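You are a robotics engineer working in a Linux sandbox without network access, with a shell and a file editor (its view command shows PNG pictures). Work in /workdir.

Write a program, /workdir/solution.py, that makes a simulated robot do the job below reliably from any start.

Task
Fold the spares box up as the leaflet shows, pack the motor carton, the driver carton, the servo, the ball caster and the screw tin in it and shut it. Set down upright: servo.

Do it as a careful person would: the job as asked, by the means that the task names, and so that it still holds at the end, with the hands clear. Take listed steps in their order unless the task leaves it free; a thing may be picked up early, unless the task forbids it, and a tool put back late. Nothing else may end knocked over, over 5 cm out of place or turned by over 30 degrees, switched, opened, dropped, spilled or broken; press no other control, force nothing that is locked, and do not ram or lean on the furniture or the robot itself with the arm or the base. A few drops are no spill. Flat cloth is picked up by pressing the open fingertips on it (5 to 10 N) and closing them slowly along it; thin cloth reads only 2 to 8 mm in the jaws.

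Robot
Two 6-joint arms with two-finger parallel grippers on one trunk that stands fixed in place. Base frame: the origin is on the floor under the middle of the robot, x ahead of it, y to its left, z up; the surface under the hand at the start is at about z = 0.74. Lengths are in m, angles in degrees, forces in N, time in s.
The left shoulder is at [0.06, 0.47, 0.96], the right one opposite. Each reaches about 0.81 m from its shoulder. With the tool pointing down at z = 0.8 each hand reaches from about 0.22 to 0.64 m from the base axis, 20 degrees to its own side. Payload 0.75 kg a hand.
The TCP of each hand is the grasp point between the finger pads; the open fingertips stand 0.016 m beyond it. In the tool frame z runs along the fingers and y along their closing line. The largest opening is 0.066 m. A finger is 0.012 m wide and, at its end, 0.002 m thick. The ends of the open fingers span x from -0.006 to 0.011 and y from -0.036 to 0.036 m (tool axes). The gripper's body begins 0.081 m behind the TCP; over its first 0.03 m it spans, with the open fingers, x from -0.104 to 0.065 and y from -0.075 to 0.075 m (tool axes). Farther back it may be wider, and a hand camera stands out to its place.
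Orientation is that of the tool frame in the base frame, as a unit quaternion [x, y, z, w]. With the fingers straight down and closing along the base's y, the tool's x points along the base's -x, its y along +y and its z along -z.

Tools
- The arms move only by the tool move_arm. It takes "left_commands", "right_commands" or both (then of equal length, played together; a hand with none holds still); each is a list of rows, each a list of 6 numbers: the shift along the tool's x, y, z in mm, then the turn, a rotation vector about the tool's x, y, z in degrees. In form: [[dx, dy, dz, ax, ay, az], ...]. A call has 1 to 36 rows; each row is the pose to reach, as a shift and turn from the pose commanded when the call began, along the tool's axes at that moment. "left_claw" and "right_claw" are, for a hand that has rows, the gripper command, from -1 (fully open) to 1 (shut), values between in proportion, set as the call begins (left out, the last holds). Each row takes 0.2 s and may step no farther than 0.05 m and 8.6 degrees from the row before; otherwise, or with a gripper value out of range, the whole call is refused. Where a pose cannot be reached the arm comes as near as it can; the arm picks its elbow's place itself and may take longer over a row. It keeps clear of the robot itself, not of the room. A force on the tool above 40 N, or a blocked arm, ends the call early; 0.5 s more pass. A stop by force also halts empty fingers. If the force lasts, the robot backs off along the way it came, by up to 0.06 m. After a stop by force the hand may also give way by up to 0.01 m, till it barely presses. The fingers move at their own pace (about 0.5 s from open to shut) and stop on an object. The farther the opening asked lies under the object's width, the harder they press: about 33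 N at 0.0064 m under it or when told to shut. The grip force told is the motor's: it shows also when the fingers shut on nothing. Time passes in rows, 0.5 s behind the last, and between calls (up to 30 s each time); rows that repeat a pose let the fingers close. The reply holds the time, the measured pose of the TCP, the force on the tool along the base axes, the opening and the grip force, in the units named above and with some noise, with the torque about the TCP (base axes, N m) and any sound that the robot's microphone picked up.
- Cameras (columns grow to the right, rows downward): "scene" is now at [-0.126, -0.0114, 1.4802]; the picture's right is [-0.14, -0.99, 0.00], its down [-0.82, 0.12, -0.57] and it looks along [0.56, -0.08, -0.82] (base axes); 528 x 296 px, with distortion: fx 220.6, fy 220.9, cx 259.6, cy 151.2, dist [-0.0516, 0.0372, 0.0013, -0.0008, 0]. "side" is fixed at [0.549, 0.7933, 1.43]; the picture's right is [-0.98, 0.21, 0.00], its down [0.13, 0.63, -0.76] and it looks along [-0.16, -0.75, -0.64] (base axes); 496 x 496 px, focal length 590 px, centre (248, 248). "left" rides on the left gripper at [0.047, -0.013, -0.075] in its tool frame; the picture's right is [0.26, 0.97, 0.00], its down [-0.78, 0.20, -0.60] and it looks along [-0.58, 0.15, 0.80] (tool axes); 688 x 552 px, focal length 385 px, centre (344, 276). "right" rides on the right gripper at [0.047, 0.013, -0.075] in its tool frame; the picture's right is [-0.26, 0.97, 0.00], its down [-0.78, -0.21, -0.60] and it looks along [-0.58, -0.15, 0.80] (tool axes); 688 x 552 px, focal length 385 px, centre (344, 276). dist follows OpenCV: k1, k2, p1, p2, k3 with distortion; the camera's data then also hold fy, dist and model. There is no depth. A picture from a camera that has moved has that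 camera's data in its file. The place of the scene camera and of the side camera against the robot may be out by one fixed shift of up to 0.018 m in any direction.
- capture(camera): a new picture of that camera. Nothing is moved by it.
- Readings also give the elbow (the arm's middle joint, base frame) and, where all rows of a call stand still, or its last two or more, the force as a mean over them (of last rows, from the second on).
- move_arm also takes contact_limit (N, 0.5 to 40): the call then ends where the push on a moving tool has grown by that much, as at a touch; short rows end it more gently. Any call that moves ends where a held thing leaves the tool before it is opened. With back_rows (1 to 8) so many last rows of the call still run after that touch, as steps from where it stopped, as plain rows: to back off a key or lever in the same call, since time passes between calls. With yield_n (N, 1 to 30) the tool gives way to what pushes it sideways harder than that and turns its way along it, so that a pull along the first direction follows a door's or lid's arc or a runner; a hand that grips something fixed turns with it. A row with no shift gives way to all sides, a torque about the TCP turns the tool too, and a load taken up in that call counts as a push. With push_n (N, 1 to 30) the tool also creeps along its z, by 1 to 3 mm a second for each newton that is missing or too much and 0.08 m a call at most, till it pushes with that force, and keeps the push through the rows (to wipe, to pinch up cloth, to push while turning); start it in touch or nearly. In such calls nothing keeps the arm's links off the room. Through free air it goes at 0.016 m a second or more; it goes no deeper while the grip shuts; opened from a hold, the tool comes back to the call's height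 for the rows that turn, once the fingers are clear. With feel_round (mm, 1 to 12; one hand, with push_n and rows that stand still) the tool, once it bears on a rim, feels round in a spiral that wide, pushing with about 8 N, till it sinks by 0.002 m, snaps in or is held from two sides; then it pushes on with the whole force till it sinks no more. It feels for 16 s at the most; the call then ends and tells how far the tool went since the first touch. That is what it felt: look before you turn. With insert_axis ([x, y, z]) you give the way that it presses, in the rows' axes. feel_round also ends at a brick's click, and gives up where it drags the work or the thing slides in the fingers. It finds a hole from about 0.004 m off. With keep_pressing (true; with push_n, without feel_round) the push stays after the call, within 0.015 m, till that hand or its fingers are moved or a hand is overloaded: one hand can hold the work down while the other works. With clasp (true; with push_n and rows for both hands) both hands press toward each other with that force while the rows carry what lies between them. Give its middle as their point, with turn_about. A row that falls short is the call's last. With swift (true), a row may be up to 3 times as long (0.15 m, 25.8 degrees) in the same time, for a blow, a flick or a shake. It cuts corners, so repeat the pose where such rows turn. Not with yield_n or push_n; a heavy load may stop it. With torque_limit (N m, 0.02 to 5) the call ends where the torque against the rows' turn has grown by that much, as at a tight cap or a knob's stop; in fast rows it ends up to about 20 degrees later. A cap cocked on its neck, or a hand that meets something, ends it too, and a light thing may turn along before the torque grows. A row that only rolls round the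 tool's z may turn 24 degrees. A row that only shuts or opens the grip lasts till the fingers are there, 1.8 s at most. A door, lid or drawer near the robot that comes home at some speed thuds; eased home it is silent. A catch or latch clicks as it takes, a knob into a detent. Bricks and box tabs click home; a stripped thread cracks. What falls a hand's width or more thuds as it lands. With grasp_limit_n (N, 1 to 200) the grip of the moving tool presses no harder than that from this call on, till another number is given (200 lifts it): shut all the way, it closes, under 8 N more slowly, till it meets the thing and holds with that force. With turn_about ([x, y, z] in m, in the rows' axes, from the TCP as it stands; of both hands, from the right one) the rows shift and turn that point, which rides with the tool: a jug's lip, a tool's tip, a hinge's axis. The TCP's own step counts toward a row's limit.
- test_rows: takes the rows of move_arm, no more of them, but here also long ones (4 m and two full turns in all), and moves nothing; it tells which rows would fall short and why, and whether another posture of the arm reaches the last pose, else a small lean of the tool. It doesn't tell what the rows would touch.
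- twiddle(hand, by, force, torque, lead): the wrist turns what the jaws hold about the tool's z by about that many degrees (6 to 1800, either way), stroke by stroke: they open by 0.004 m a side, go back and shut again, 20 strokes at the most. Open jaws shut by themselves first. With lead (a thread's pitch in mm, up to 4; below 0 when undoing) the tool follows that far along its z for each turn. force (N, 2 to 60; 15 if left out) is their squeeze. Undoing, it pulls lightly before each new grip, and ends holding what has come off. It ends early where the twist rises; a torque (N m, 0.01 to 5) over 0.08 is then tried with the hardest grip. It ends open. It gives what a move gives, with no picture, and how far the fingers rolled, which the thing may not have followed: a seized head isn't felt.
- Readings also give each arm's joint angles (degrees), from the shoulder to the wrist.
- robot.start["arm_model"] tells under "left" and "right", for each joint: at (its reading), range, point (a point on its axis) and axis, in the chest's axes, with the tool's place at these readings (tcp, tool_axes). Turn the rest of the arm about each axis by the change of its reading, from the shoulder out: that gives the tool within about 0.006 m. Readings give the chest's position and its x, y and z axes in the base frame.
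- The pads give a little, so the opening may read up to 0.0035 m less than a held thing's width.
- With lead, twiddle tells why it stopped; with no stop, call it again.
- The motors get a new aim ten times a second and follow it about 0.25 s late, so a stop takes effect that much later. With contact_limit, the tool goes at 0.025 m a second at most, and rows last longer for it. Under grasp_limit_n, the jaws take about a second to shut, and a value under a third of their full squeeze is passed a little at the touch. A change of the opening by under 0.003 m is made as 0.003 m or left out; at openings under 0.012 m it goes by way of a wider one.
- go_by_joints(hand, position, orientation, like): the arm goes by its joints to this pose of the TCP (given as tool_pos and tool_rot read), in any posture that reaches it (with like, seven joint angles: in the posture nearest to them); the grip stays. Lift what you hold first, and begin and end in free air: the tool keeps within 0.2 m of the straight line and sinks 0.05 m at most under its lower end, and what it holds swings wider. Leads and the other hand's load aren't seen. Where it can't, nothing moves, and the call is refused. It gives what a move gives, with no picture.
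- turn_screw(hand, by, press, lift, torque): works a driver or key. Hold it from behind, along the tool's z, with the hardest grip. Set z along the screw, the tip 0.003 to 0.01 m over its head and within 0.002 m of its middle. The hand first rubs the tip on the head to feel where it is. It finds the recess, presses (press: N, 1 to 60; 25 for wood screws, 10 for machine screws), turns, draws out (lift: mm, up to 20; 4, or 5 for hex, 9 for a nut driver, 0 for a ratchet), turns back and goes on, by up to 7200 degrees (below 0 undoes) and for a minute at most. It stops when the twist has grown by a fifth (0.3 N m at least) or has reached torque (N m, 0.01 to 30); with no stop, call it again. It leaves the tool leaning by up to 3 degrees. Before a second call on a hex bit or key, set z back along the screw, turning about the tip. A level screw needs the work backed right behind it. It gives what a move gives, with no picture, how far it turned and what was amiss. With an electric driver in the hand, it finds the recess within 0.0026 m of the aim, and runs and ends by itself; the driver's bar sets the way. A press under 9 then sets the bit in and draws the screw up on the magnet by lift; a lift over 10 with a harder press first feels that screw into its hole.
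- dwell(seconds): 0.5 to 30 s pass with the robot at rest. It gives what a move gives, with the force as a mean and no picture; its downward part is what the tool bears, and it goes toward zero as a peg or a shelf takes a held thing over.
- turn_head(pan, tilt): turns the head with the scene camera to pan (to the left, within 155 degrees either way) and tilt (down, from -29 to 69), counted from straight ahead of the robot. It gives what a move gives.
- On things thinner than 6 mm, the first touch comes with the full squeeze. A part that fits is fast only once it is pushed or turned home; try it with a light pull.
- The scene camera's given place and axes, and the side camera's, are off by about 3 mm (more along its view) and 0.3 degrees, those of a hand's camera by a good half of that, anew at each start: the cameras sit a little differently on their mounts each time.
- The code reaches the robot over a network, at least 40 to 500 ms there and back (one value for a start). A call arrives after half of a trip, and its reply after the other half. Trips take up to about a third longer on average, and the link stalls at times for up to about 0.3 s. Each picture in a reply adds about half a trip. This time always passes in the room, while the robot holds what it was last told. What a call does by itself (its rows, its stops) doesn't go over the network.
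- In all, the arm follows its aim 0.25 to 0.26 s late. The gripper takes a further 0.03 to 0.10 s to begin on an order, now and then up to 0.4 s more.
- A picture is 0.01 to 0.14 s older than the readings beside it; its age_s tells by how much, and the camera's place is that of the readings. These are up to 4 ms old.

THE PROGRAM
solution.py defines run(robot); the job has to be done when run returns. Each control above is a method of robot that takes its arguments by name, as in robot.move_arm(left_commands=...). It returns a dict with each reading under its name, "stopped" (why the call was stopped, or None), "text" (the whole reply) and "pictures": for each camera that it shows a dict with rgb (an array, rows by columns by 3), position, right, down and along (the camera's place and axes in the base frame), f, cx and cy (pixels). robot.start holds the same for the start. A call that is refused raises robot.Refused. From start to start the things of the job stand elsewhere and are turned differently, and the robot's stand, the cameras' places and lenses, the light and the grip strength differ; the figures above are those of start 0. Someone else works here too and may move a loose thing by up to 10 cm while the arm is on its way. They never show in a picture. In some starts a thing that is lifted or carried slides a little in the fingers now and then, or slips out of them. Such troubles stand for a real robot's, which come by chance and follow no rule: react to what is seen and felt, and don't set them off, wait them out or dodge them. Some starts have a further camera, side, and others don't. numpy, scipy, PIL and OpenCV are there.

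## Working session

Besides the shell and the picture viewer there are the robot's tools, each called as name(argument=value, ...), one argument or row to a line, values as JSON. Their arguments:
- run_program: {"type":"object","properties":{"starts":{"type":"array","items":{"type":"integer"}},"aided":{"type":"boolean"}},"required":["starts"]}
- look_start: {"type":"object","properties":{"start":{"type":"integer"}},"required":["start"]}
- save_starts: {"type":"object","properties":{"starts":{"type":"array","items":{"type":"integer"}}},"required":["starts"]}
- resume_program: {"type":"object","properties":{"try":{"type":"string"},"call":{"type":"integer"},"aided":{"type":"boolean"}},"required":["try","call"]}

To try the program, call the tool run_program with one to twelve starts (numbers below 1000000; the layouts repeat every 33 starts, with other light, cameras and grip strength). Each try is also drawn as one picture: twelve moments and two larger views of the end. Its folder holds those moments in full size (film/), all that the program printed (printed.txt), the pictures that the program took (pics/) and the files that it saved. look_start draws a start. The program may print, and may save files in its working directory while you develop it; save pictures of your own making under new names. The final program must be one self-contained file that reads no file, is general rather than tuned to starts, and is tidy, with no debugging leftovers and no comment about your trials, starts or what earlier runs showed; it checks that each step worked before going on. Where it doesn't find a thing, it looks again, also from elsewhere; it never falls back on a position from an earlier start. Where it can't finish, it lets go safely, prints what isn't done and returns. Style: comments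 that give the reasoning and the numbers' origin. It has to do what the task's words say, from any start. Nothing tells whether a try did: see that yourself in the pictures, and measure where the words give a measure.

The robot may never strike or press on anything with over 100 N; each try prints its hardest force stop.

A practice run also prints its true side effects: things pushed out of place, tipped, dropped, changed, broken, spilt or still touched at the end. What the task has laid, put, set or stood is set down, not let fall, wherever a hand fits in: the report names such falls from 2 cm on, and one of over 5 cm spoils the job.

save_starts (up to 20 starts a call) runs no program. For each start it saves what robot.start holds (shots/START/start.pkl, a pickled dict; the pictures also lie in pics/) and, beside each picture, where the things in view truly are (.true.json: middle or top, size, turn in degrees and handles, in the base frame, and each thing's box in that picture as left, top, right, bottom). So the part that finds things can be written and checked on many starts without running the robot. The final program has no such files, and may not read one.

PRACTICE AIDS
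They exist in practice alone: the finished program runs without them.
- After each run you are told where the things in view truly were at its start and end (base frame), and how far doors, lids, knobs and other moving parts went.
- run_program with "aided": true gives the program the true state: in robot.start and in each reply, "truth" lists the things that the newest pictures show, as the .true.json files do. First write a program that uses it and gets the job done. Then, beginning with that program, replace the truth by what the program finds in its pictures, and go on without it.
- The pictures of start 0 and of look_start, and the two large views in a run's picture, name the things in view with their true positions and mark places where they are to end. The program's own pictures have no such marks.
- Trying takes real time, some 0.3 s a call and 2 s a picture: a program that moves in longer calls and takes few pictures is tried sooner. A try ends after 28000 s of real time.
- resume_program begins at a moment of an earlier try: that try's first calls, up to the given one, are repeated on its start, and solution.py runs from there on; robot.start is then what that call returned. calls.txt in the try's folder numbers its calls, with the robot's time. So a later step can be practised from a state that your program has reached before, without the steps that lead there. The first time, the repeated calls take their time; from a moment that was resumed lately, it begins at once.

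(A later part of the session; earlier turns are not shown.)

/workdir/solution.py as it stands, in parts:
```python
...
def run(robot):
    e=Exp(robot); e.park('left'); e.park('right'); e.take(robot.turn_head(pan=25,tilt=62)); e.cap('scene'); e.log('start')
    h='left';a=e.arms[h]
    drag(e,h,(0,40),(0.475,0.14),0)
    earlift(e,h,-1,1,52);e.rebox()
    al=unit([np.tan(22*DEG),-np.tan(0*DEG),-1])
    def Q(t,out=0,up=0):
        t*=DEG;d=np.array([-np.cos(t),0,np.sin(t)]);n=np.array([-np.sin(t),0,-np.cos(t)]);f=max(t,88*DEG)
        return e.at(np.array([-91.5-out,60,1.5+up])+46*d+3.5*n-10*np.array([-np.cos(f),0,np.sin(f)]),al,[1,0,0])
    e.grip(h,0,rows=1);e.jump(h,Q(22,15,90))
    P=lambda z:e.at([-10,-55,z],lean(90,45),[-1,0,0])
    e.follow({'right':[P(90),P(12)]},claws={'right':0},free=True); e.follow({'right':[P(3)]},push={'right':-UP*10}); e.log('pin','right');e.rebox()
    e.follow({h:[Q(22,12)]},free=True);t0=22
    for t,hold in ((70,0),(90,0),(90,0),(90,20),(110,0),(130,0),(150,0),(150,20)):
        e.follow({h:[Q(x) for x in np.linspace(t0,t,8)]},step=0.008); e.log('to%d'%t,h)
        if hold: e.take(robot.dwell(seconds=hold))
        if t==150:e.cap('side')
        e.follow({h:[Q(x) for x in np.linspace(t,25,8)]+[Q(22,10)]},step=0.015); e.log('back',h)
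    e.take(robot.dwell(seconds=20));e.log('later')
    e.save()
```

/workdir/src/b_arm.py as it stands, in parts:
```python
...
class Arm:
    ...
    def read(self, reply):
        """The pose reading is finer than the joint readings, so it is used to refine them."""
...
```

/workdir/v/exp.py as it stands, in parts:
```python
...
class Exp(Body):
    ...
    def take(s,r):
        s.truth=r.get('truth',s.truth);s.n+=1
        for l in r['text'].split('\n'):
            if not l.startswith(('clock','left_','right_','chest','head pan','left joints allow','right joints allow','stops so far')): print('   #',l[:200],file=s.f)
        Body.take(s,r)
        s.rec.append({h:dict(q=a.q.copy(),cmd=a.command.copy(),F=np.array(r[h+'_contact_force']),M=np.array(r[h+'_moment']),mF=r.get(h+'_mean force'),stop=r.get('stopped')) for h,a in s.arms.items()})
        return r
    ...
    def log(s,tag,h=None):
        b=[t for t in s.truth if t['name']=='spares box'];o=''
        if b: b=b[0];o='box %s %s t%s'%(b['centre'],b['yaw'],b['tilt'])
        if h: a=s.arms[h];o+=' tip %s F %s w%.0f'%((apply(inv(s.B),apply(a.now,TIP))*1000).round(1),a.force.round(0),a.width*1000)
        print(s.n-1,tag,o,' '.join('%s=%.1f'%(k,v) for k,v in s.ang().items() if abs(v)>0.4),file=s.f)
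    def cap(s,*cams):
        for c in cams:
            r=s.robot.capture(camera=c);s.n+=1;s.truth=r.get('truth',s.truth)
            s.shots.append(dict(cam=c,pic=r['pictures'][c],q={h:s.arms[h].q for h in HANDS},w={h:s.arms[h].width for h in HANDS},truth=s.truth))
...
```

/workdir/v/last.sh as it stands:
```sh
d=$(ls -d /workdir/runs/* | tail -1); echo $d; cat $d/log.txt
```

run_program(
  starts=[15],
  aided=true,
)

```text
start 15: the program ran to its end; ended at 183 s after 57 calls; force stops 0; side effects: spares is still touched; picture: runs/024_start15/film.png
truly, at the start (base frame, m): spares box middle [0.398, 0.004, 0.741], turned 11.0 degrees; motor carton middle [0.591, -0.226, 0.755], turned -20.0 degrees; spares box inside top [0.398, 0.006, 0.743], turned 11.0 degrees; driver carton middle [0.447, -0.222, 0.749], turned -128.0 degrees; servo middle [0.388, -0.228, 0.755], turned -94.0 degrees; ball caster middle [0.555, -0.151, 0.751], turned -4.0 degrees; screw tin middle [0.309, -0.207, 0.75], turned -152.0 degrees; spares box back wall middle [0.38, 0.102, 0.741], turned to -0.0 degrees (shut 90.0, open 0.0); spares box left side middle [0.286, -0.017, 0.741], turned to 0.0 degrees (shut 90.0, open 0.0); spares box left back ear middle [0.268, 0.08, 0.741], turned to 0.0 degrees (shut 90.0, open 0.0); spares box front wall middle [0.417, -0.093, 0.741], turned to -0.0 degrees (shut 90.0, open 0.0); spares box right side middle [0.511, 0.026, 0.741], turned to 0.0 degrees (shut 90.0, open 0.0); spares box left front ear middle [0.305, -0.117, 0.741], turned to -0.0 degrees (shut 90.0, open 0.0); spares box lid middle [0.363, 0.194, 0.741], turned to 0.0 degrees (shut 90.0, open 0.0); spares box right back ear middle [0.492,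 0.123, 0.741], turned to 0.0 degrees (shut 90.0, open 0.0); spares box wall top middle [0.422, -0.119, 0.741], turned to -0.0 degrees (shut 90.0, open 0.0)
truly, at the end (base frame, m): spares box middle [0.471, 0.118, 0.741], turned -2.0 degrees; motor carton middle [0.591, -0.226, 0.755], turned -20.0 degrees; spares box inside top [0.471, 0.119, 0.743], turned -2.0 degrees; driver carton middle [0.447, -0.222, 0.749], turned -128.0 degrees; servo middle [0.388, -0.228, 0.755], turned -94.0 degrees; ball caster middle [0.555, -0.151, 0.751], turned -4.0 degrees; screw tin middle [0.309, -0.207, 0.75], turned -152.0 degrees; spares box front wall middle [0.467, 0.018, 0.742], turned to 1.0 degrees (shut 90.0, open 0.0); spares box wall top middle [0.466, -0.008, 0.742], turned to 0.5 degrees (shut 90.0, open 0.0); spares box left side middle [0.374, 0.121, 0.764], turned to 76.4 degrees (shut 90.0, open 0.0); spares box left back ear middle [0.382, 0.219, 0.764], turned to 9.1 degrees (shut 90.0, open 0.0); spares box inner wall middle [0.465, -0.033, 0.743], turned to -0.0 degrees (shut 90.0, open 0.0); spares box left front ear middle [0.37, 0.02, 0.763], turned to -1.3 degrees (shut 90.0, open 0.0); spares box right front ear middle [0.581, 0.011, 0.743], turned to 1.3 degrees (shut 90.0, open 0.0); spares box right side middle [0.585, 0.113, 0.742], turned to 1.1 degrees (shut 90.0, open 0.0); spares box left lid wing middle [0.374, 0.318, 0.742], turned to 0.2 degrees (shut 90.0, open 0.0)
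truly, parts that move: spares box back wall turns from 90 (shut) to 0 (open) degrees: -0 at the start, -8.1 to 0.1 on the way, -0 at the end; spares box left side turns from 90 (shut) to 0 (open) degrees: 0 at the start, -0.1 to 128.7 on the way, 76.4 at the end; spares box left back ear turns from 90 (shut) to 0 (open) degrees: 0 at the start, 0 to 49.1 on the way, 9.1 at the end; spares box front wall turns from 90 (shut) to 0 (open) degrees: -0 at the start, -0 to 1.9 on the way, 1 at the end; spares box right side turns from 90 (shut) to 0 (open) degrees: 0 at the start, -0.1 to 1.2 on the way, 1.1 at the end; spares box left front ear turns from 90 (shut) to 0 (open) degrees: -0 at the start, -1.4 to 0.3 on the way, -1.3 at the end; spares box lid turns from 90 (shut) to 0 (open) degrees: 0 at the start, -0.1 to 0 on the way, 0 at the end; spares box right back ear turns from 90 (shut) to 0 (open) degrees: 0 at the start, 0 to 0.2 on the way, 0.2 at the end
```

```bash
cd /workdir; sh v/last.sh | tail -n +12 | sed 's/nFE=0.. *//; s/fS=0.. *//; s/fFE=0.. *//'
```

```text
31 off box [0.463, 0.117, 0.742] 1.0 t0 nBE=19.3 nS=21.7
35 pin box [0.463, 0.117, 0.741] 1.0 t0 tip [-10.2 -56.7   6.2] F [-14. -17.  21.] w0 nBE=19.3 nS=21.7 
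37 to70 box [0.464, 0.118, 0.741] 0.0 t0 tip [-115.6   60.2   31.5] F [-8.  4.  2.] w0 nBE=19.3 nS=57.2 
38 back box [0.464, 0.118, 0.741] 0.0 t0 tip [-144.4   59.1    6. ] F [-0.  2.  0.] w0 nBE=19.3 nS=27.5 
39 to90 box [0.465, 0.118, 0.741] 0.0 t0 tip [-98.1  59.4  37.5] F [-7.  4.  2.] w0 nBE=19.3 nS=79.1 
40 back box [0.466, 0.118, 0.741] 0.0 t0 tip [-145.2   59.3    7. ] F [-2.  4.  0.] w0 nS=39.3 nBE=19.3 
41 to90 box [0.466, 0.118, 0.742] 0.0 t0 tip [-96.7  59.5  38.3] F [-4.  1.  2.] w0 nBE=19.3 nS=80.6 
42 back box [0.466, 0.118, 0.741] 0.0 t0 tip [-145.    59.6    6.1] F [-2.  4. -1.] w0 nS=42.2 nBE=19.3 
43 to90 box [0.466, 0.118, 0.741] 0.0 t0 tip [-97.2  59.3  37.8] F [-2. -0.  1.] w0 nBE=19.3 nS=79.8 
45 back box [0.466, 0.118, 0.741] 0.0 t0 tip [-145.    58.6    7.3] F [-0.  1.  1.] w0 nS=45.2 nBE=19.3 
46 to110 box [0.466, 0.118, 0.741] 0.0 t0 tip [-85.5  57.9  35.3] F [-1. -4.  1.] w0 nS=96.0 nBE=19.3
47 back box [0.466, 0.118, 0.741] 0.0 t0 tip [-143.7   58.4    7.6] F [-0.  1. -0.] w0 nS=50.1 nBE=19.2
48 to130 box [0.468, 0.118, 0.743] 0.0 t1 tip [-77.5  55.2  31. ] F [-8. -0.  2.] w0 fw=1.4 nS=110.2 nBE=19.0 bw=-5.6 fFE=1.3
49 back box [0.468, 0.118, 0.741] -1.0 t0 tip [-145.2   59.6    7. ] F [-2.  6.  1.] w0 fw=1.1 nS=57.2 nBE=18.3 fFE=1.3
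50 to150 box [0.471, 0.117, 0.744] -2.0 t2 tip [-71.2  54.6  25.7] F [-16.   4.  12.] w0 fw=1.8 nS=117.5 nBE=18.3 wt=0.5 nFE=-1.0 bw=-8.1 fFE=1.9
52 back box [0.471, 0.117, 0.741] -2.0 t0 tip [-144.9   59.3    6.8] F [-2.  5.  0.] w0 fw=1.1 wt=0.5 nS=64.0 nBE=16.4 nFE=-1.4 fFE=1.3 
53 to150 box [0.471, 0.117, 0.742] -2.0 t0 tip [-66.7  55.6  22.2] F [-3. -5.  0.] w0 fw=1.1 nS=128.2 nBE=0.9 wt=0.5 nFE=-1.4 fFE=1.3 fS=1.2
56 back box [0.471, 0.117, 0.741] -2.0 t0 tip [-144.3   58.4    7.6] F [-1. -1. -1.] w0 fw=1.0 wt=0.5 nS=76.4 nBE=9.1 nFE=-1.4 fFE=1.3 fS=1.1
57 later box [0.471, 0.118, 0.741] -2.0 t0 fw=1.0 wt=0.5 nS=76.4 nBE=9.1 nFE=-1.3 fFE=1.3 fS=1.1
```

```bash
cd /workdir
python3 - <<'E'
s=open('/workdir/solution.py').read()
s=s.replace("((70,0),(90,0),(90,0),(90,20),(110,0),(130,0),(150,0),(150,20))","((100,0),(100,1),(100,2),(100,8),(150,0),(170,0),(190,0),(190,2))")
s=s.replace("        if hold: e.take(robot.dwell(seconds=hold))","        for i in range(hold): e.take(robot.dwell(seconds=30))\n        if hold: e.log('held%d'%hold,h)")
s=s.replace("if t==150:e.cap('side')","if t==190:e.cap('side')")
s=s.replace("np.linspace(t0,t,8)]","np.linspace(t0,t,12)]")
s=s.replace("t*=DEG;d=","k=max(t-130,0)/60;t=min(t,172)*DEG;d=").replace("+46*d+3.5*n-","+46*d+3.5*n-k*4*UP-")
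open('/workdir/solution.py','w').write(s)
E
```

```text
(no output)
```

run_program(
  starts=[15],
  aided=true,
)

```text
start 15: the program ran to its end; ended at 555 s after 69 calls; force stops 1, the hardest at 40 N; side effects: spares is still touched; picture: runs/025_start15/film.png
truly, at the start (base frame, m): spares box middle [0.398, 0.004, 0.741], turned 11.0 degrees; motor carton middle [0.591, -0.226, 0.755], turned -20.0 degrees; spares box inside top [0.398, 0.006, 0.743], turned 11.0 degrees; driver carton middle [0.447, -0.222, 0.749], turned -128.0 degrees; servo middle [0.388, -0.228, 0.755], turned -94.0 degrees; ball caster middle [0.555, -0.151, 0.751], turned -4.0 degrees; screw tin middle [0.309, -0.207, 0.75], turned -152.0 degrees; spares box back wall middle [0.38, 0.102, 0.741], turned to -0.0 degrees (shut 90.0, open 0.0); spares box left side middle [0.286, -0.017, 0.741], turned to 0.0 degrees (shut 90.0, open 0.0); spares box left back ear middle [0.268, 0.08, 0.741], turned to 0.0 degrees (shut 90.0, open 0.0); spares box front wall middle [0.417, -0.093, 0.741], turned to -0.0 degrees (shut 90.0, open 0.0); spares box right side middle [0.511, 0.026, 0.741], turned to 0.0 degrees (shut 90.0, open 0.0); spares box left front ear middle [0.305, -0.117, 0.741], turned to -0.0 degrees (shut 90.0, open 0.0); spares box lid middle [0.363, 0.194, 0.741], turned to 0.0 degrees (shut 90.0, open 0.0); spares box right back ear middle [0.492, 0.123, 0.741], turned to 0.0 degrees (shut 90.0, open 0.0); spares box wall top middle [0.422, -0.119, 0.741], turned to -0.0 degrees (shut 90.0, open 0.0)
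truly, at the end (base frame, m): spares box middle [0.474, 0.113, 0.741], turned 0.0 degrees; motor carton middle [0.591, -0.226, 0.755], turned -20.0 degrees; spares box inside top [0.474, 0.115, 0.743], turned 0.0 degrees; driver carton middle [0.447, -0.222, 0.749], turned -128.0 degrees; servo middle [0.388, -0.228, 0.755], turned -94.0 degrees; ball caster middle [0.555, -0.151, 0.751], turned -4.0 degrees; screw tin middle [0.309, -0.207, 0.75], turned -152.0 degrees; spares box front wall middle [0.474, 0.014, 0.742], turned to 0.4 degrees (shut 90.0, open 0.0); spares box wall top middle [0.474, -0.012, 0.742], turned to 0.9 degrees (shut 90.0, open 0.0); spares box left back ear middle [0.373, 0.21, 0.764], turned to -19.9 degrees (shut 90.0, open 0.0); spares box left side middle [0.382, 0.113, 0.764], turned to 89.7 degrees (shut 90.0, open 0.0); spares box inner wall middle [0.474, -0.037, 0.742], turned to -0.0 degrees (shut 90.0, open 0.0); spares box left front ear middle [0.371, 0.014, 0.764], turned to -22.5 degrees (shut 90.0, open 0.0); spares box right front ear middle [0.588, 0.011, 0.742], turned to 1.0 degrees (shut 90.0, open 0.0); spares box right side middle [0.588, 0.113, 0.742], turned to 0.7 degrees (shut 90.0, open 0.0); spares box left lid wing middle [0.37, 0.309, 0.742], turned to 0.3 degrees (shut 90.0, open 0.0)
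truly, parts that move: spares box back wall turns from 90 (shut) to 0 (open) degrees: -0 at the start, -0 to 0.2 on the way, 0.2 at the end; spares box left side turns from 90 (shut) to 0 (open) degrees: 0 at the start, -0.1 to 150.1 on the way, 89.7 at the end; spares box left back ear turns from 90 (shut) to 0 (open) degrees: 0 at the start, -43.3 to 50.5 on the way, -19.9 at the end; spares box front wall turns from 90 (shut) to 0 (open) degrees: -0 at the start, -0 to 1 on the way, 0.4 at the end; spares box right side turns from 90 (shut) to 0 (open) degrees: 0 at the start, 0 to 1.2 on the way, 0.7 at the end; spares box left front ear turns from 90 (shut) to 0 (open) degrees: -0 at the start, -43.2 to 0.4 on the way, -22.5 at the end; spares box lid turns from 90 (shut) to 0 (open) degrees: 0 at the start, -0.1 to 0 on the way, 0 at the end; spares box right back ear turns from 90 (shut) to 0 (open) degrees: 0 at the start, 0 to 0.4 on the way, 0.4 at the end
stopped: stopped in row 26 (left hand): the force on the tool passed its limit at 40 N (the readings are from after the stop); the commanded pose is now the measured one
```

```bash
cd /workdir; sh v/last.sh | tail -n +13 | sed 's/nFE=0.. *//; s/fS=0.. *//; s/fFE=0.. *//'
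```

```text
36 pin box [0.467, 0.116, 0.741] 0.0 t0 tip [ -9.2 -56.7   6.3] F [-17. -18.  20.] w0 nBE=19.1 nS=21.4
38 to100 box [0.467, 0.116, 0.741] 0.0 t0 tip [-92.3  59.6  36.1] F [-6.  4. -1.] w0 nBE=19.1 nS=91.1
39 back box [0.467, 0.116, 0.741] 0.0 t0 tip [-145.4   59.1    6.2] F [-2.  2. -1.] w0 nBE=19.1 nS=46.2
40 to100 box [0.468, 0.117, 0.741] 0.0 t0 tip [-91.4  59.4  36.8] F [-6.  4.  1.] w0 nBE=19.1 nS=91.7
41 held1 box [0.469, 0.117, 0.741] 0.0 t0 tip [-90.3  59.   37.6] F [-4.  2. -0.] w0 nBE=19.1 nS=91.4
42 back box [0.469, 0.117, 0.741] 0.0 t0 tip [-145.7   58.1    6.5] F [-2.  3. -0.] w0 nS=53.1 nBE=19.1
43 to100 box [0.469, 0.117, 0.741] 0.0 t0 tip [-91.5  59.6  36.7] F [-4.  0.  0.] w0 nBE=19.1 nS=89.3
45 held2 box [0.47, 0.118, 0.741] -1.0 t0 tip [-90.6  60.   36.6] F [-2.  1.  0.] w0 nBE=19.1 nS=89.1
46 back box [0.47, 0.118, 0.741] -1.0 t0 tip [-146.    58.7    6. ] F [-1.  2. -3.] w0 nS=53.1 nBE=19.1
47 to100 box [0.47, 0.118, 0.741] -1.0 t0 tip [-91.3  59.4  37.2] F [-2. -0.  0.] w0 nBE=19.1 nS=88.0
55 held8 box [0.471, 0.117, 0.741] -1.0 t0 tip [-90.   60.   37.2] F [-2.  0. -1.] w0 nBE=19.1 nS=87.2
56 back box [0.471, 0.117, 0.741] -1.0 t0 tip [-144.5   57.9    7.2] F [-0. -1.  1.] w0 nS=53.1 nBE=19.1
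57 to150 box [0.472, 0.117, 0.741] -2.0 t0 tip [-67.1  54.2  21.2] F [-5. -4.  3.] w0 fw=1.0 nS=135.8 nBE=-2.0 wt=1.1 nFE=-2.6 fFE=1.4 fS=1.2
58 back box [0.472, 0.117, 0.741] -1.0 t0 tip [-144.9   57.9    8.2] F [-2.  4.  2.] w0 fw=1.0 wt=1.1 nS=70.8 nBE=8.7 nFE=-1.3 fFE=1.4 fS=1.2
   # stopped in row 26 (left hand): the force on the tool passed its limit at 40 N (the readings are from after the stop); the commanded pose is now the measured one
59 to170 box [0.472, 0.117, 0.741] -2.0 t0 tip [-59.9  56.7  20. ] F [-3.  3.  4.] w0 fw=0.9 nBE=-27.9 nS=146.0 wt=1.1 nFE=-27.1 fFE=1.3 
60 back box [0.472, 0.117, 0.741] -1.0 t0 tip [-141.4   54.5   13.2] F [-1.  0. -1.] w0 fw=0.9 wt=1.1 nS=78.9 nBE=-3.1 nFE=-9.4 fFE=1.3 
61 to190 box [0.473, 0.115, 0.741] -1.0 t0 tip [-52.   51.3  25.2] F [-8.  4. 19.] w0 fw=0.6 nS=146.1 nBE=-23.0 wt=1.1 nFE=-22.9 fFE=1.2 
63 back box [0.473, 0.115, 0.741] 0.0 t0 tip [-141.5   54.2   14.1] F [ 0. -1. -1.] w0 fw=0.6 wt=1.1 nBE=-4.3 nS=83.8 nFE=-11.6 fFE=1.2 
64 to190 box [0.474, 0.114, 0.741] 0.0 t0 tip [-52.2  52.6  24.9] F [-8.  6. 14.] w0 nBE=-20.7 nS=146.3 wt=1.0 nFE=-21.5 fFE=1.1 
66 held2 box [0.474, 0.113, 0.741] 0.0 t0 tip [-50.9  51.7  22.8] F [-3.  1.  8.] w0 nBE=-43.3 nS=150.1 wt=1.0 nFE=-43.1 fFE=1.0 
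68 back box [0.474, 0.113, 0.741] 0.0 t0 tip [-141.    54.8   13.9] F [-1.  2.  1.] w0 wt=1.0 nBE=-19.9 nS=89.7 nFE=-22.5 fFE=1.0 
69 later box [0.474, 0.113, 0.741] 0.0 t0 wt=0.9 nBE=-19.9 nS=89.7 nFE=-22.5 fFE=1.0 
```

```bash
cd /workdir; ls; wc -l src/* v/*.py; cat solution.py
```

```text
pics
runs
shots
solution.py
src
start0
v
   77 src/a_head.py
  260 src/b_arm.py
   19 v/avg.py
   22 v/cal.py
   20 v/cal2.py
   44 v/cal3.py
   14 v/cal4.py
   34 v/cal5.py
   16 v/cal6.py
    4 v/dev.py
   80 v/exp.py
   19 v/fing.py
   74 v/flat.py
   15 v/g.py
   28 v/kin.py
   15 v/m.py
   11 v/show_avg.py
   14 v/stiff.py
  766 total
import sys; sys.path.insert(0,'/workdir/v')
from exp import *
def run(robot):
    e=Exp(robot); e.park('left'); e.park('right'); e.take(robot.turn_head(pan=25,tilt=62)); e.cap('scene'); e.log('start')
    h='left';a=e.arms[h]
    drag(e,h,(0,40),(0.475,0.14),0)
    earlift(e,h,-1,1,52);e.rebox()
    al=unit([np.tan(22*DEG),-np.tan(0*DEG),-1])
    def Q(t,out=0,up=0):
        k=max(t-130,0)/60;t=min(t,172)*DEG;d=np.array([-np.cos(t),0,np.sin(t)]);n=np.array([-np.sin(t),0,-np.cos(t)]);f=max(t,88*DEG)
        return e.at(np.array([-91.5-out,60,1.5+up])+46*d+3.5*n-k*4*UP-10*np.array([-np.cos(f),0,np.sin(f)]),al,[1,0,0])
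    e.grip(h,0,rows=1);e.jump(h,Q(22,15,90))
    P=lambda z:e.at([-10,-55,z],lean(90,45),[-1,0,0])
    e.follow({'right':[P(90),P(12)]},claws={'right':0},free=True); e.follow({'right':[P(3)]},push={'right':-UP*10}); e.log('pin','right');e.rebox()
    e.follow({h:[Q(22,12)]},free=True);t0=22
    for t,hold in ((100,0),(100,1),(100,2),(100,8),(150,0),(170,0),(190,0),(190,2)):
        e.follow({h:[Q(x) for x in np.linspace(t0,t,12)]},step=0.008); e.log('to%d'%t,h)
        for i in range(hold): e.take(robot.dwell(seconds=30))
        if hold: e.log('held%d'%hold,h)
        if t==190:e.cap('side')
        e.follow({h:[Q(x) for x in np.linspace(t,25,8)]+[Q(22,10)]},step=0.015); e.log('back',h)
    e.take(robot.dwell(seconds=20));e.log('later')
    e.save()
```

```bash
cd /workdir; cat src/a_head.py src/b_arm.py
```

```text
import numpy as np
import cv2
from scipy.spatial.transform import Rotation as Rot

HANDS = ("left", "right")
TABLE = 0.74            # height of the table top, as the task gives it
UP = np.array([0.0, 0.0, 1.0])
DEG = np.pi / 180


class GiveUp(Exception):
    """A step could not be done, even after trying again."""


# ---------------------------------------------------------------- geometry

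def unit(v):
    v = np.asarray(v, float)
    return v / np.linalg.norm(v, axis=-1, keepdims=True)


def turn(axis, angle):
    """Rotation matrix about a unit axis (Rodrigues), angle in radians."""
    x, y, z = axis
    k = np.array([[0, -z, y], [z, 0, -x], [-y, x, 0]])
    return np.eye(3) + np.sin(angle) * k + (1 - np.cos(angle)) * (k @ k)


def rotvec(R):
    return cv2.Rodrigues(np.ascontiguousarray(R[:3, :3]))[0][:, 0]


def pose(R=None, p=(0, 0, 0)):
    T = np.eye(4)
    if R is not None:
        T[:3, :3] = R
    T[:3, 3] = p
    return T


def twist(x):
    """Pose from a shift and a rotation vector."""
    return pose(cv2.Rodrigues(np.array(x[3:6], float))[0], x[:3])


def inv(T):
    R = T[:3, :3].T
    return pose(R, -R @ T[:3, 3])


def apply(T, P):
    return np.asarray(P, float) @ T[:3, :3].T + T[:3, 3]


def shifted(T, d):
    return pose(T[:3, :3], T[:3, 3] + d)


def blend(A, B, s):
    R = A[:3, :3] @ cv2.Rodrigues(s * rotvec(A[:3, :3].T @ B[:3, :3]))[0]
    return pose(R, (1 - s) * A[:3, 3] + s * B[:3, 3])


def apart(A, B):
    """Distance and angle between two poses."""
    return np.linalg.norm(A[:3, 3] - B[:3, 3]), np.linalg.norm(rotvec(A[:3, :3].T @ B[:3, :3]))


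def wrap(a):
    return (a + np.pi) % (2 * np.pi) - np.pi


def tool_axes(along, closing):
    """Tool orientation: fingers along `along`, closing line nearest to `closing`."""
    z = unit(along)
    y = unit(closing - z * np.dot(closing, z))
    return np.stack([np.cross(y, z), y, z], 1)


# ---------------------------------------------------------------- the arms

JOINTS = [0, 1, 3, 4, 5, 6]     # the third joint of the readings is a dummy
TIP = np.array([0.005, 0.0, 0.016])    # end of the shut fingers in the tool frame
OPEN = 0.066


class Arm:
    """Kinematics of one arm, the errors of its readings and the friction of its joints."""

    # Spread of the error terms before anything is seen: joint zeros (6), shift (3) and
    # tilt (2) of the base, sag of shoulder and elbow per N m (2), scale of the waist (1),
    # and the seat of the hand camera (6). They follow the task's "millimetres and degrees".
    SPREAD = np.r_[np.array([1.2, 1.5, 1.5, 3, 3, 3]) * DEG, [0.004] * 3, [0.5 * DEG] * 2,
                   [0.06 * DEG] * 2, 0.006, [0.0016] * 3, [0.2 * DEG] * 3]

    STIFF = np.array([120.0, 265, 227, 25, 60, 20])     # N m per radian of each joint

    def __init__(self, start, hand):
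        self.hand = hand
        self.side = 1 if hand == "left" else -1
        model, chest = start["arm_model"][hand], np.array(start["chest position"])
        self.q0 = np.radians(model["at"])[JOINTS]
        self.points = np.array(model["point"])[JOINTS] + chest
        self.axes = unit(np.array(model["axis"])[JOINTS])
        self.limits = np.radians(model["range"])[JOINTS]
        self.home = pose(Rot.from_matrix(np.array(model["tool_axes"]).T).as_matrix(),
                         model["tcp"] + chest)
        self.shoulder = self.points[1]
        self.mount = pose(Rot.from_euler("ZXZ", [-90 - 14.83 * self.side, 36.65, 180],
                                         degrees=True).as_matrix(),
                          (0.0474, -0.0126 * self.side, -0.0753))
        self.errors = np.zeros(len(self.SPREAD))
        self.q = self.q0.copy()
        self.command = self.home.copy()     # pose that the motors were last told
        self.goal = None                    # true pose last aimed at
        self.width = start[hand + "_width"]
        self.force = np.zeros(3)
        # Command less reading while a joint turns up or down; refined from every free move.
        self.lag_up = np.radians([0.18, -0.1, 0.12, 0.25, 0.3, 0.15])
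        self.lag_down = np.radians([-0.22, -2.3, -0.8, -0.25, -0.4, -0.25])

    def chain(self, q):
        """Nominal tool pose, and each joint's point and axis."""
        R, t = np.eye(3), np.zeros(3)
        points, axes = np.empty((6, 3)), np.empty((6, 3))
        for j in range(6):
            p = self.points[j]
            points[j], axes[j] = R @ p + t, R @ self.axes[j]
            r = turn(self.axes[j], q[j] - self.q0[j])
            t = t + R @ (p - r @ p)
            R = R @ r
        return pose(R, t) @ self.home, points, axes

    def weight(self, q):
        """Rough torque of the arm's own weight on shoulder and elbow (N m)."""
        _, points, _ = self.chain(q)
        radial = unit(points[4] - points[1] - UP * (points[4] - points[1])[2])
        r = (points - points[1]) @ radial
        elbow = 9.81 * (0.7 * (r[3] - r[2]) + 0.75 * (r[5] - r[2]))
        return np.array([elbow + 9.81 * 1.9 * r[2], elbow])

    def actual(self, q, errors=None):
        """True tool pose at the joint readings q."""
        e = self.errors if errors is None else errors
        bent = q + e[:6]
        bent[0] += e[13] * (q[0] - 0.9)
        bent[1:3] += e[11:13] * (self.weight(q) - (7.0, 3.0))
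        base = twist(np.r_[0, 0, 0, e[9:11], 0])
        base[:3, 3] = e[6:9] + self.shoulder - base[:3, :3] @ self.shoulder
        return base @ self.chain(bent)[0]

    def camera(self, q, errors=None):
        e = self.errors if errors is None else errors
        return self.actual(q, e) @ self.mount @ twist(e[14:20])

    def nominal_joints(self, T, q, rounds=40):
        """Damped Newton steps to the joints at which the nominal tool is at T."""
        q = q.copy()
        for _ in range(rounds):
            C, points, axes = self.chain(q)
            miss = np.r_[T[:3, 3] - C[:3, 3], 0.2 * rotvec(T[:3, :3] @ C[:3, :3].T)]
            if miss @ miss < 1e-9:
                break
            J = np.vstack([np.cross(axes, C[:3, 3] - points).T, 0.2 * axes.T])
            step = np.linalg.solve(J.T @ J + 2e-5 * np.eye(6), J.T @ miss)
            q = np.clip(q + step * min(1, 0.4 / max(abs(step).max(), 1e-9)), *self.limits.T)
        return q, np.linalg.norm(miss)

    def solve(self, T, q=None):
        """Joint readings at which the tool truly is at T, and the miss left over."""
        q = self.q if q is None else q
        for _ in range(6):
            aim = T @ inv(self.actual(q)) @ self.chain(q)[0]
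            last, (q, miss) = q, self.nominal_joints(aim, q)
            if abs(q - last).max() < 0.004:
                break
        return q, miss

    def read(self, reply):
        """The pose reading is finer than the joint readings, so it is used to refine them."""
        h = self.hand
        T = pose(Rot.from_quat(reply[h + "_tool_rot"]).as_matrix(), reply[h + "_tool_pos"])
        q = np.radians(reply[h + "_joint angles"])[JOINTS]
        C, points, axes = self.chain(q)
        w = np.array([1 / 1e-4] * 3 + [1 / 1e-3] * 3)
        J = np.vstack([np.cross(axes, C[:3, 3] - points).T, axes.T]) * w[:, None]
        miss = np.r_[T[:3, 3] - C[:3, 3], rotvec(T[:3, :3] @ C[:3, :3].T)] * w
        self.q = q + np.linalg.solve(J.T @ J + np.eye(6) / 1e-3 ** 2, J.T @ miss)
        self.width = reply[h + "_width"]
        self.force = np.array(reply.get(h + "_mean force", reply[h + "_contact_force"]), float)

    @property
    def now(self):
        return self.actual(self.q)

    def lags(self, q):
        """Lag when turning up and down; the shoulder's grows with the weight on it."""
        scale = np.ones(6)
        scale[1] = 0.45 + 0.55 * self.weight(q)[0] / 7.0
        return self.lag_up * scale, self.lag_down * scale, scale

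    def commands(self, poses, hold, relax, push=None):
        """Motor poses that lead the tool through the true poses in spite of friction.

        A joint starts to turn only when its command leads it by the lag, so the lag is
        added in the direction in which each joint has to go. With `relax` the command
        then returns to the middle of that band, where the joints do not creep.
        """
        q = at = self.q
        lead = np.zeros(6)
        moved = np.zeros(6)
        out = []
        for T in poses:
            q, miss = self.solve(T, q)
            if miss > 0.004:
                raise GiveUp(f"the {self.hand} arm cannot reach {T[:3, 3].round(3)}")
            step = q - at
            go = abs(step) > 0.04 * DEG
            moved = np.where(go, np.where(np.sign(step) == lead, moved, 0) + abs(step), moved)
            lead = np.where(go, np.sign(step), lead)
            at = np.where(go, q, at)
            up, down, _ = self.lags(q)
            bend = np.zeros(6)
            if push is not None:
                C, points, axes = self.chain(q)
                bend = np.cross(axes, apply(C, TIP) - points) @ push / self.STIFF
                lead[1] = np.sign(bend[1])
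            out.append(self.chain(q + bend + (up + down) / 2 + lead * (up - down) / 2)[0])
        self.aim = (q, lead, moved)
        out += [out[-1]] * hold
        if relax:
            out.append(self.chain(q + (up + down) / 2)[0])
        return out

    def learn(self):
        """Refine the lags from where a move through free air has ended."""
        q, lead, moved = self.aim
        miss = np.clip((q - self.q) / self.lags(q)[2], -0.6 * DEG, 0.6 * DEG)
        gain = np.where(moved > 1.0 * DEG, 0.25, 0.0)
        self.lag_up += gain * miss * (lead > 0)
        self.lag_down += gain * miss * (lead < 0)
        self.lag_down = np.minimum(self.lag_down, self.lag_up)


def line(A, poses, step, angle=7 * DEG):
    """Poses from A through `poses`, no more than `step` apart."""
    out = []
    for B in poses:
        d, a = apart(A, B)
        n = int(max(d / step, a / angle) - 1e-6) + 1
        out += [blend(A, B, (i + 1) / n) for i in range(n)]
        A = B
    return out


class Body:
    """Moves the two arms in terms of true poses."""

    def __init__(self, robot):
        self.robot = robot
        self.arms = {h: Arm(robot.start, h) for h in HANDS}
        self.take(robot.start)

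    def take(self, reply):
        self.reply = reply
        for arm in self.arms.values():
            arm.read(reply)
        return reply

    def send(self, commands, claws=None, **extra):
        """Play motor poses; the shorter list waits at its end."""
        commands = {h: list(c) for h, c in commands.items()}
        n = max(len(c) for c in commands.values())
        last = {h: self.arms[h].command for h in commands}
        rows = []
        for i in range(n):
            # A row may step 0.05 m and 8.6 degrees; longer steps are split.
            nxt = {h: c[min(i, len(c) - 1)] for h, c in commands.items()}
            gaps = [apart(last[h], nxt[h]) for h in nxt]
            k = int(max(max(d / 0.048, a / (8.3 * DEG)) for d, a in gaps)) + 1
            rows += [{h: blend(last[h], nxt[h], (j + 1) / k) for h in nxt} for j in range(k)]
            last = nxt
        for i in range(0, len(rows), 36):
            part, call = rows[i:i + 36], dict(extra)
            for h in commands:
                origin = inv(self.arms[h].command)
                steps = [origin @ row[h] for row in part]
                call[h + "_commands"] = [np.r_[E[:3, 3] * 1000, rotvec(E) / DEG].tolist() for E in steps]
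                self.arms[h].command = part[-1][h]
                if claws and h in claws:
                    call[h + "_claw"] = float(np.clip(1 - 2 * claws[h] / OPEN, -1, 1))
            if self.take(self.robot.move_arm(**call))["stopped"]:
                return self.stopped(commands)
        return True

    def stopped(self, hands):
        print("stopped:", self.reply["stopped"])
        for h in hands:
            arm = self.arms[h]
            arm.command, arm.goal = arm.chain(arm.q)[0], arm.now
        return False

    def follow(self, paths, step=0.03, claws=None, hold=1, relax=True, free=False, push={}, **extra):
        """Lead each hand through its true poses. `free` says that nothing is touched."""
        commands = {}
        for h, poses in paths.items():
            arm = self.arms[h]
            commands[h] = arm.commands(line(arm.now, poses, step), hold, relax and h not in push, push.get(h))
            arm.goal = poses[-1]
        done = self.send(commands, claws, **extra)
        if done and free:
            for h in paths:
                self.arms[h].learn()
        return done

    def settle(self, hand, T, within=0.001, tries=3):
        """Repeat the aim until the readings put the fingertips within reach of it."""
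        arm = self.arms[hand]
        for _ in range(tries):
            if np.linalg.norm(apply(arm.now, TIP) - apply(T, TIP)) < within:
                return True
            self.follow({hand: [T]})
        return False

    def jump(self, hand, T, like=None):
        """Go by the joints through free air; this also fixes what the motors are told."""
        arm = self.arms[hand]
        q, miss = arm.solve(T, like)
        up, down, _ = arm.lags(q)
        C = arm.chain(q + (up + down) / 2)[0]
        self.take(self.robot.go_by_joints(
            hand=hand, position=C[:3, 3].tolist(), orientation=Rot.from_matrix(C[:3, :3]).as_quat().tolist(),
            like=np.insert(np.degrees(q), 2, 0).tolist()))
        arm.command, arm.goal = C, T

    def grip(self, hand, width, rows=3, **extra):
        self.send({hand: [self.arms[hand].command] * rows}, {hand: width}, **extra)
```

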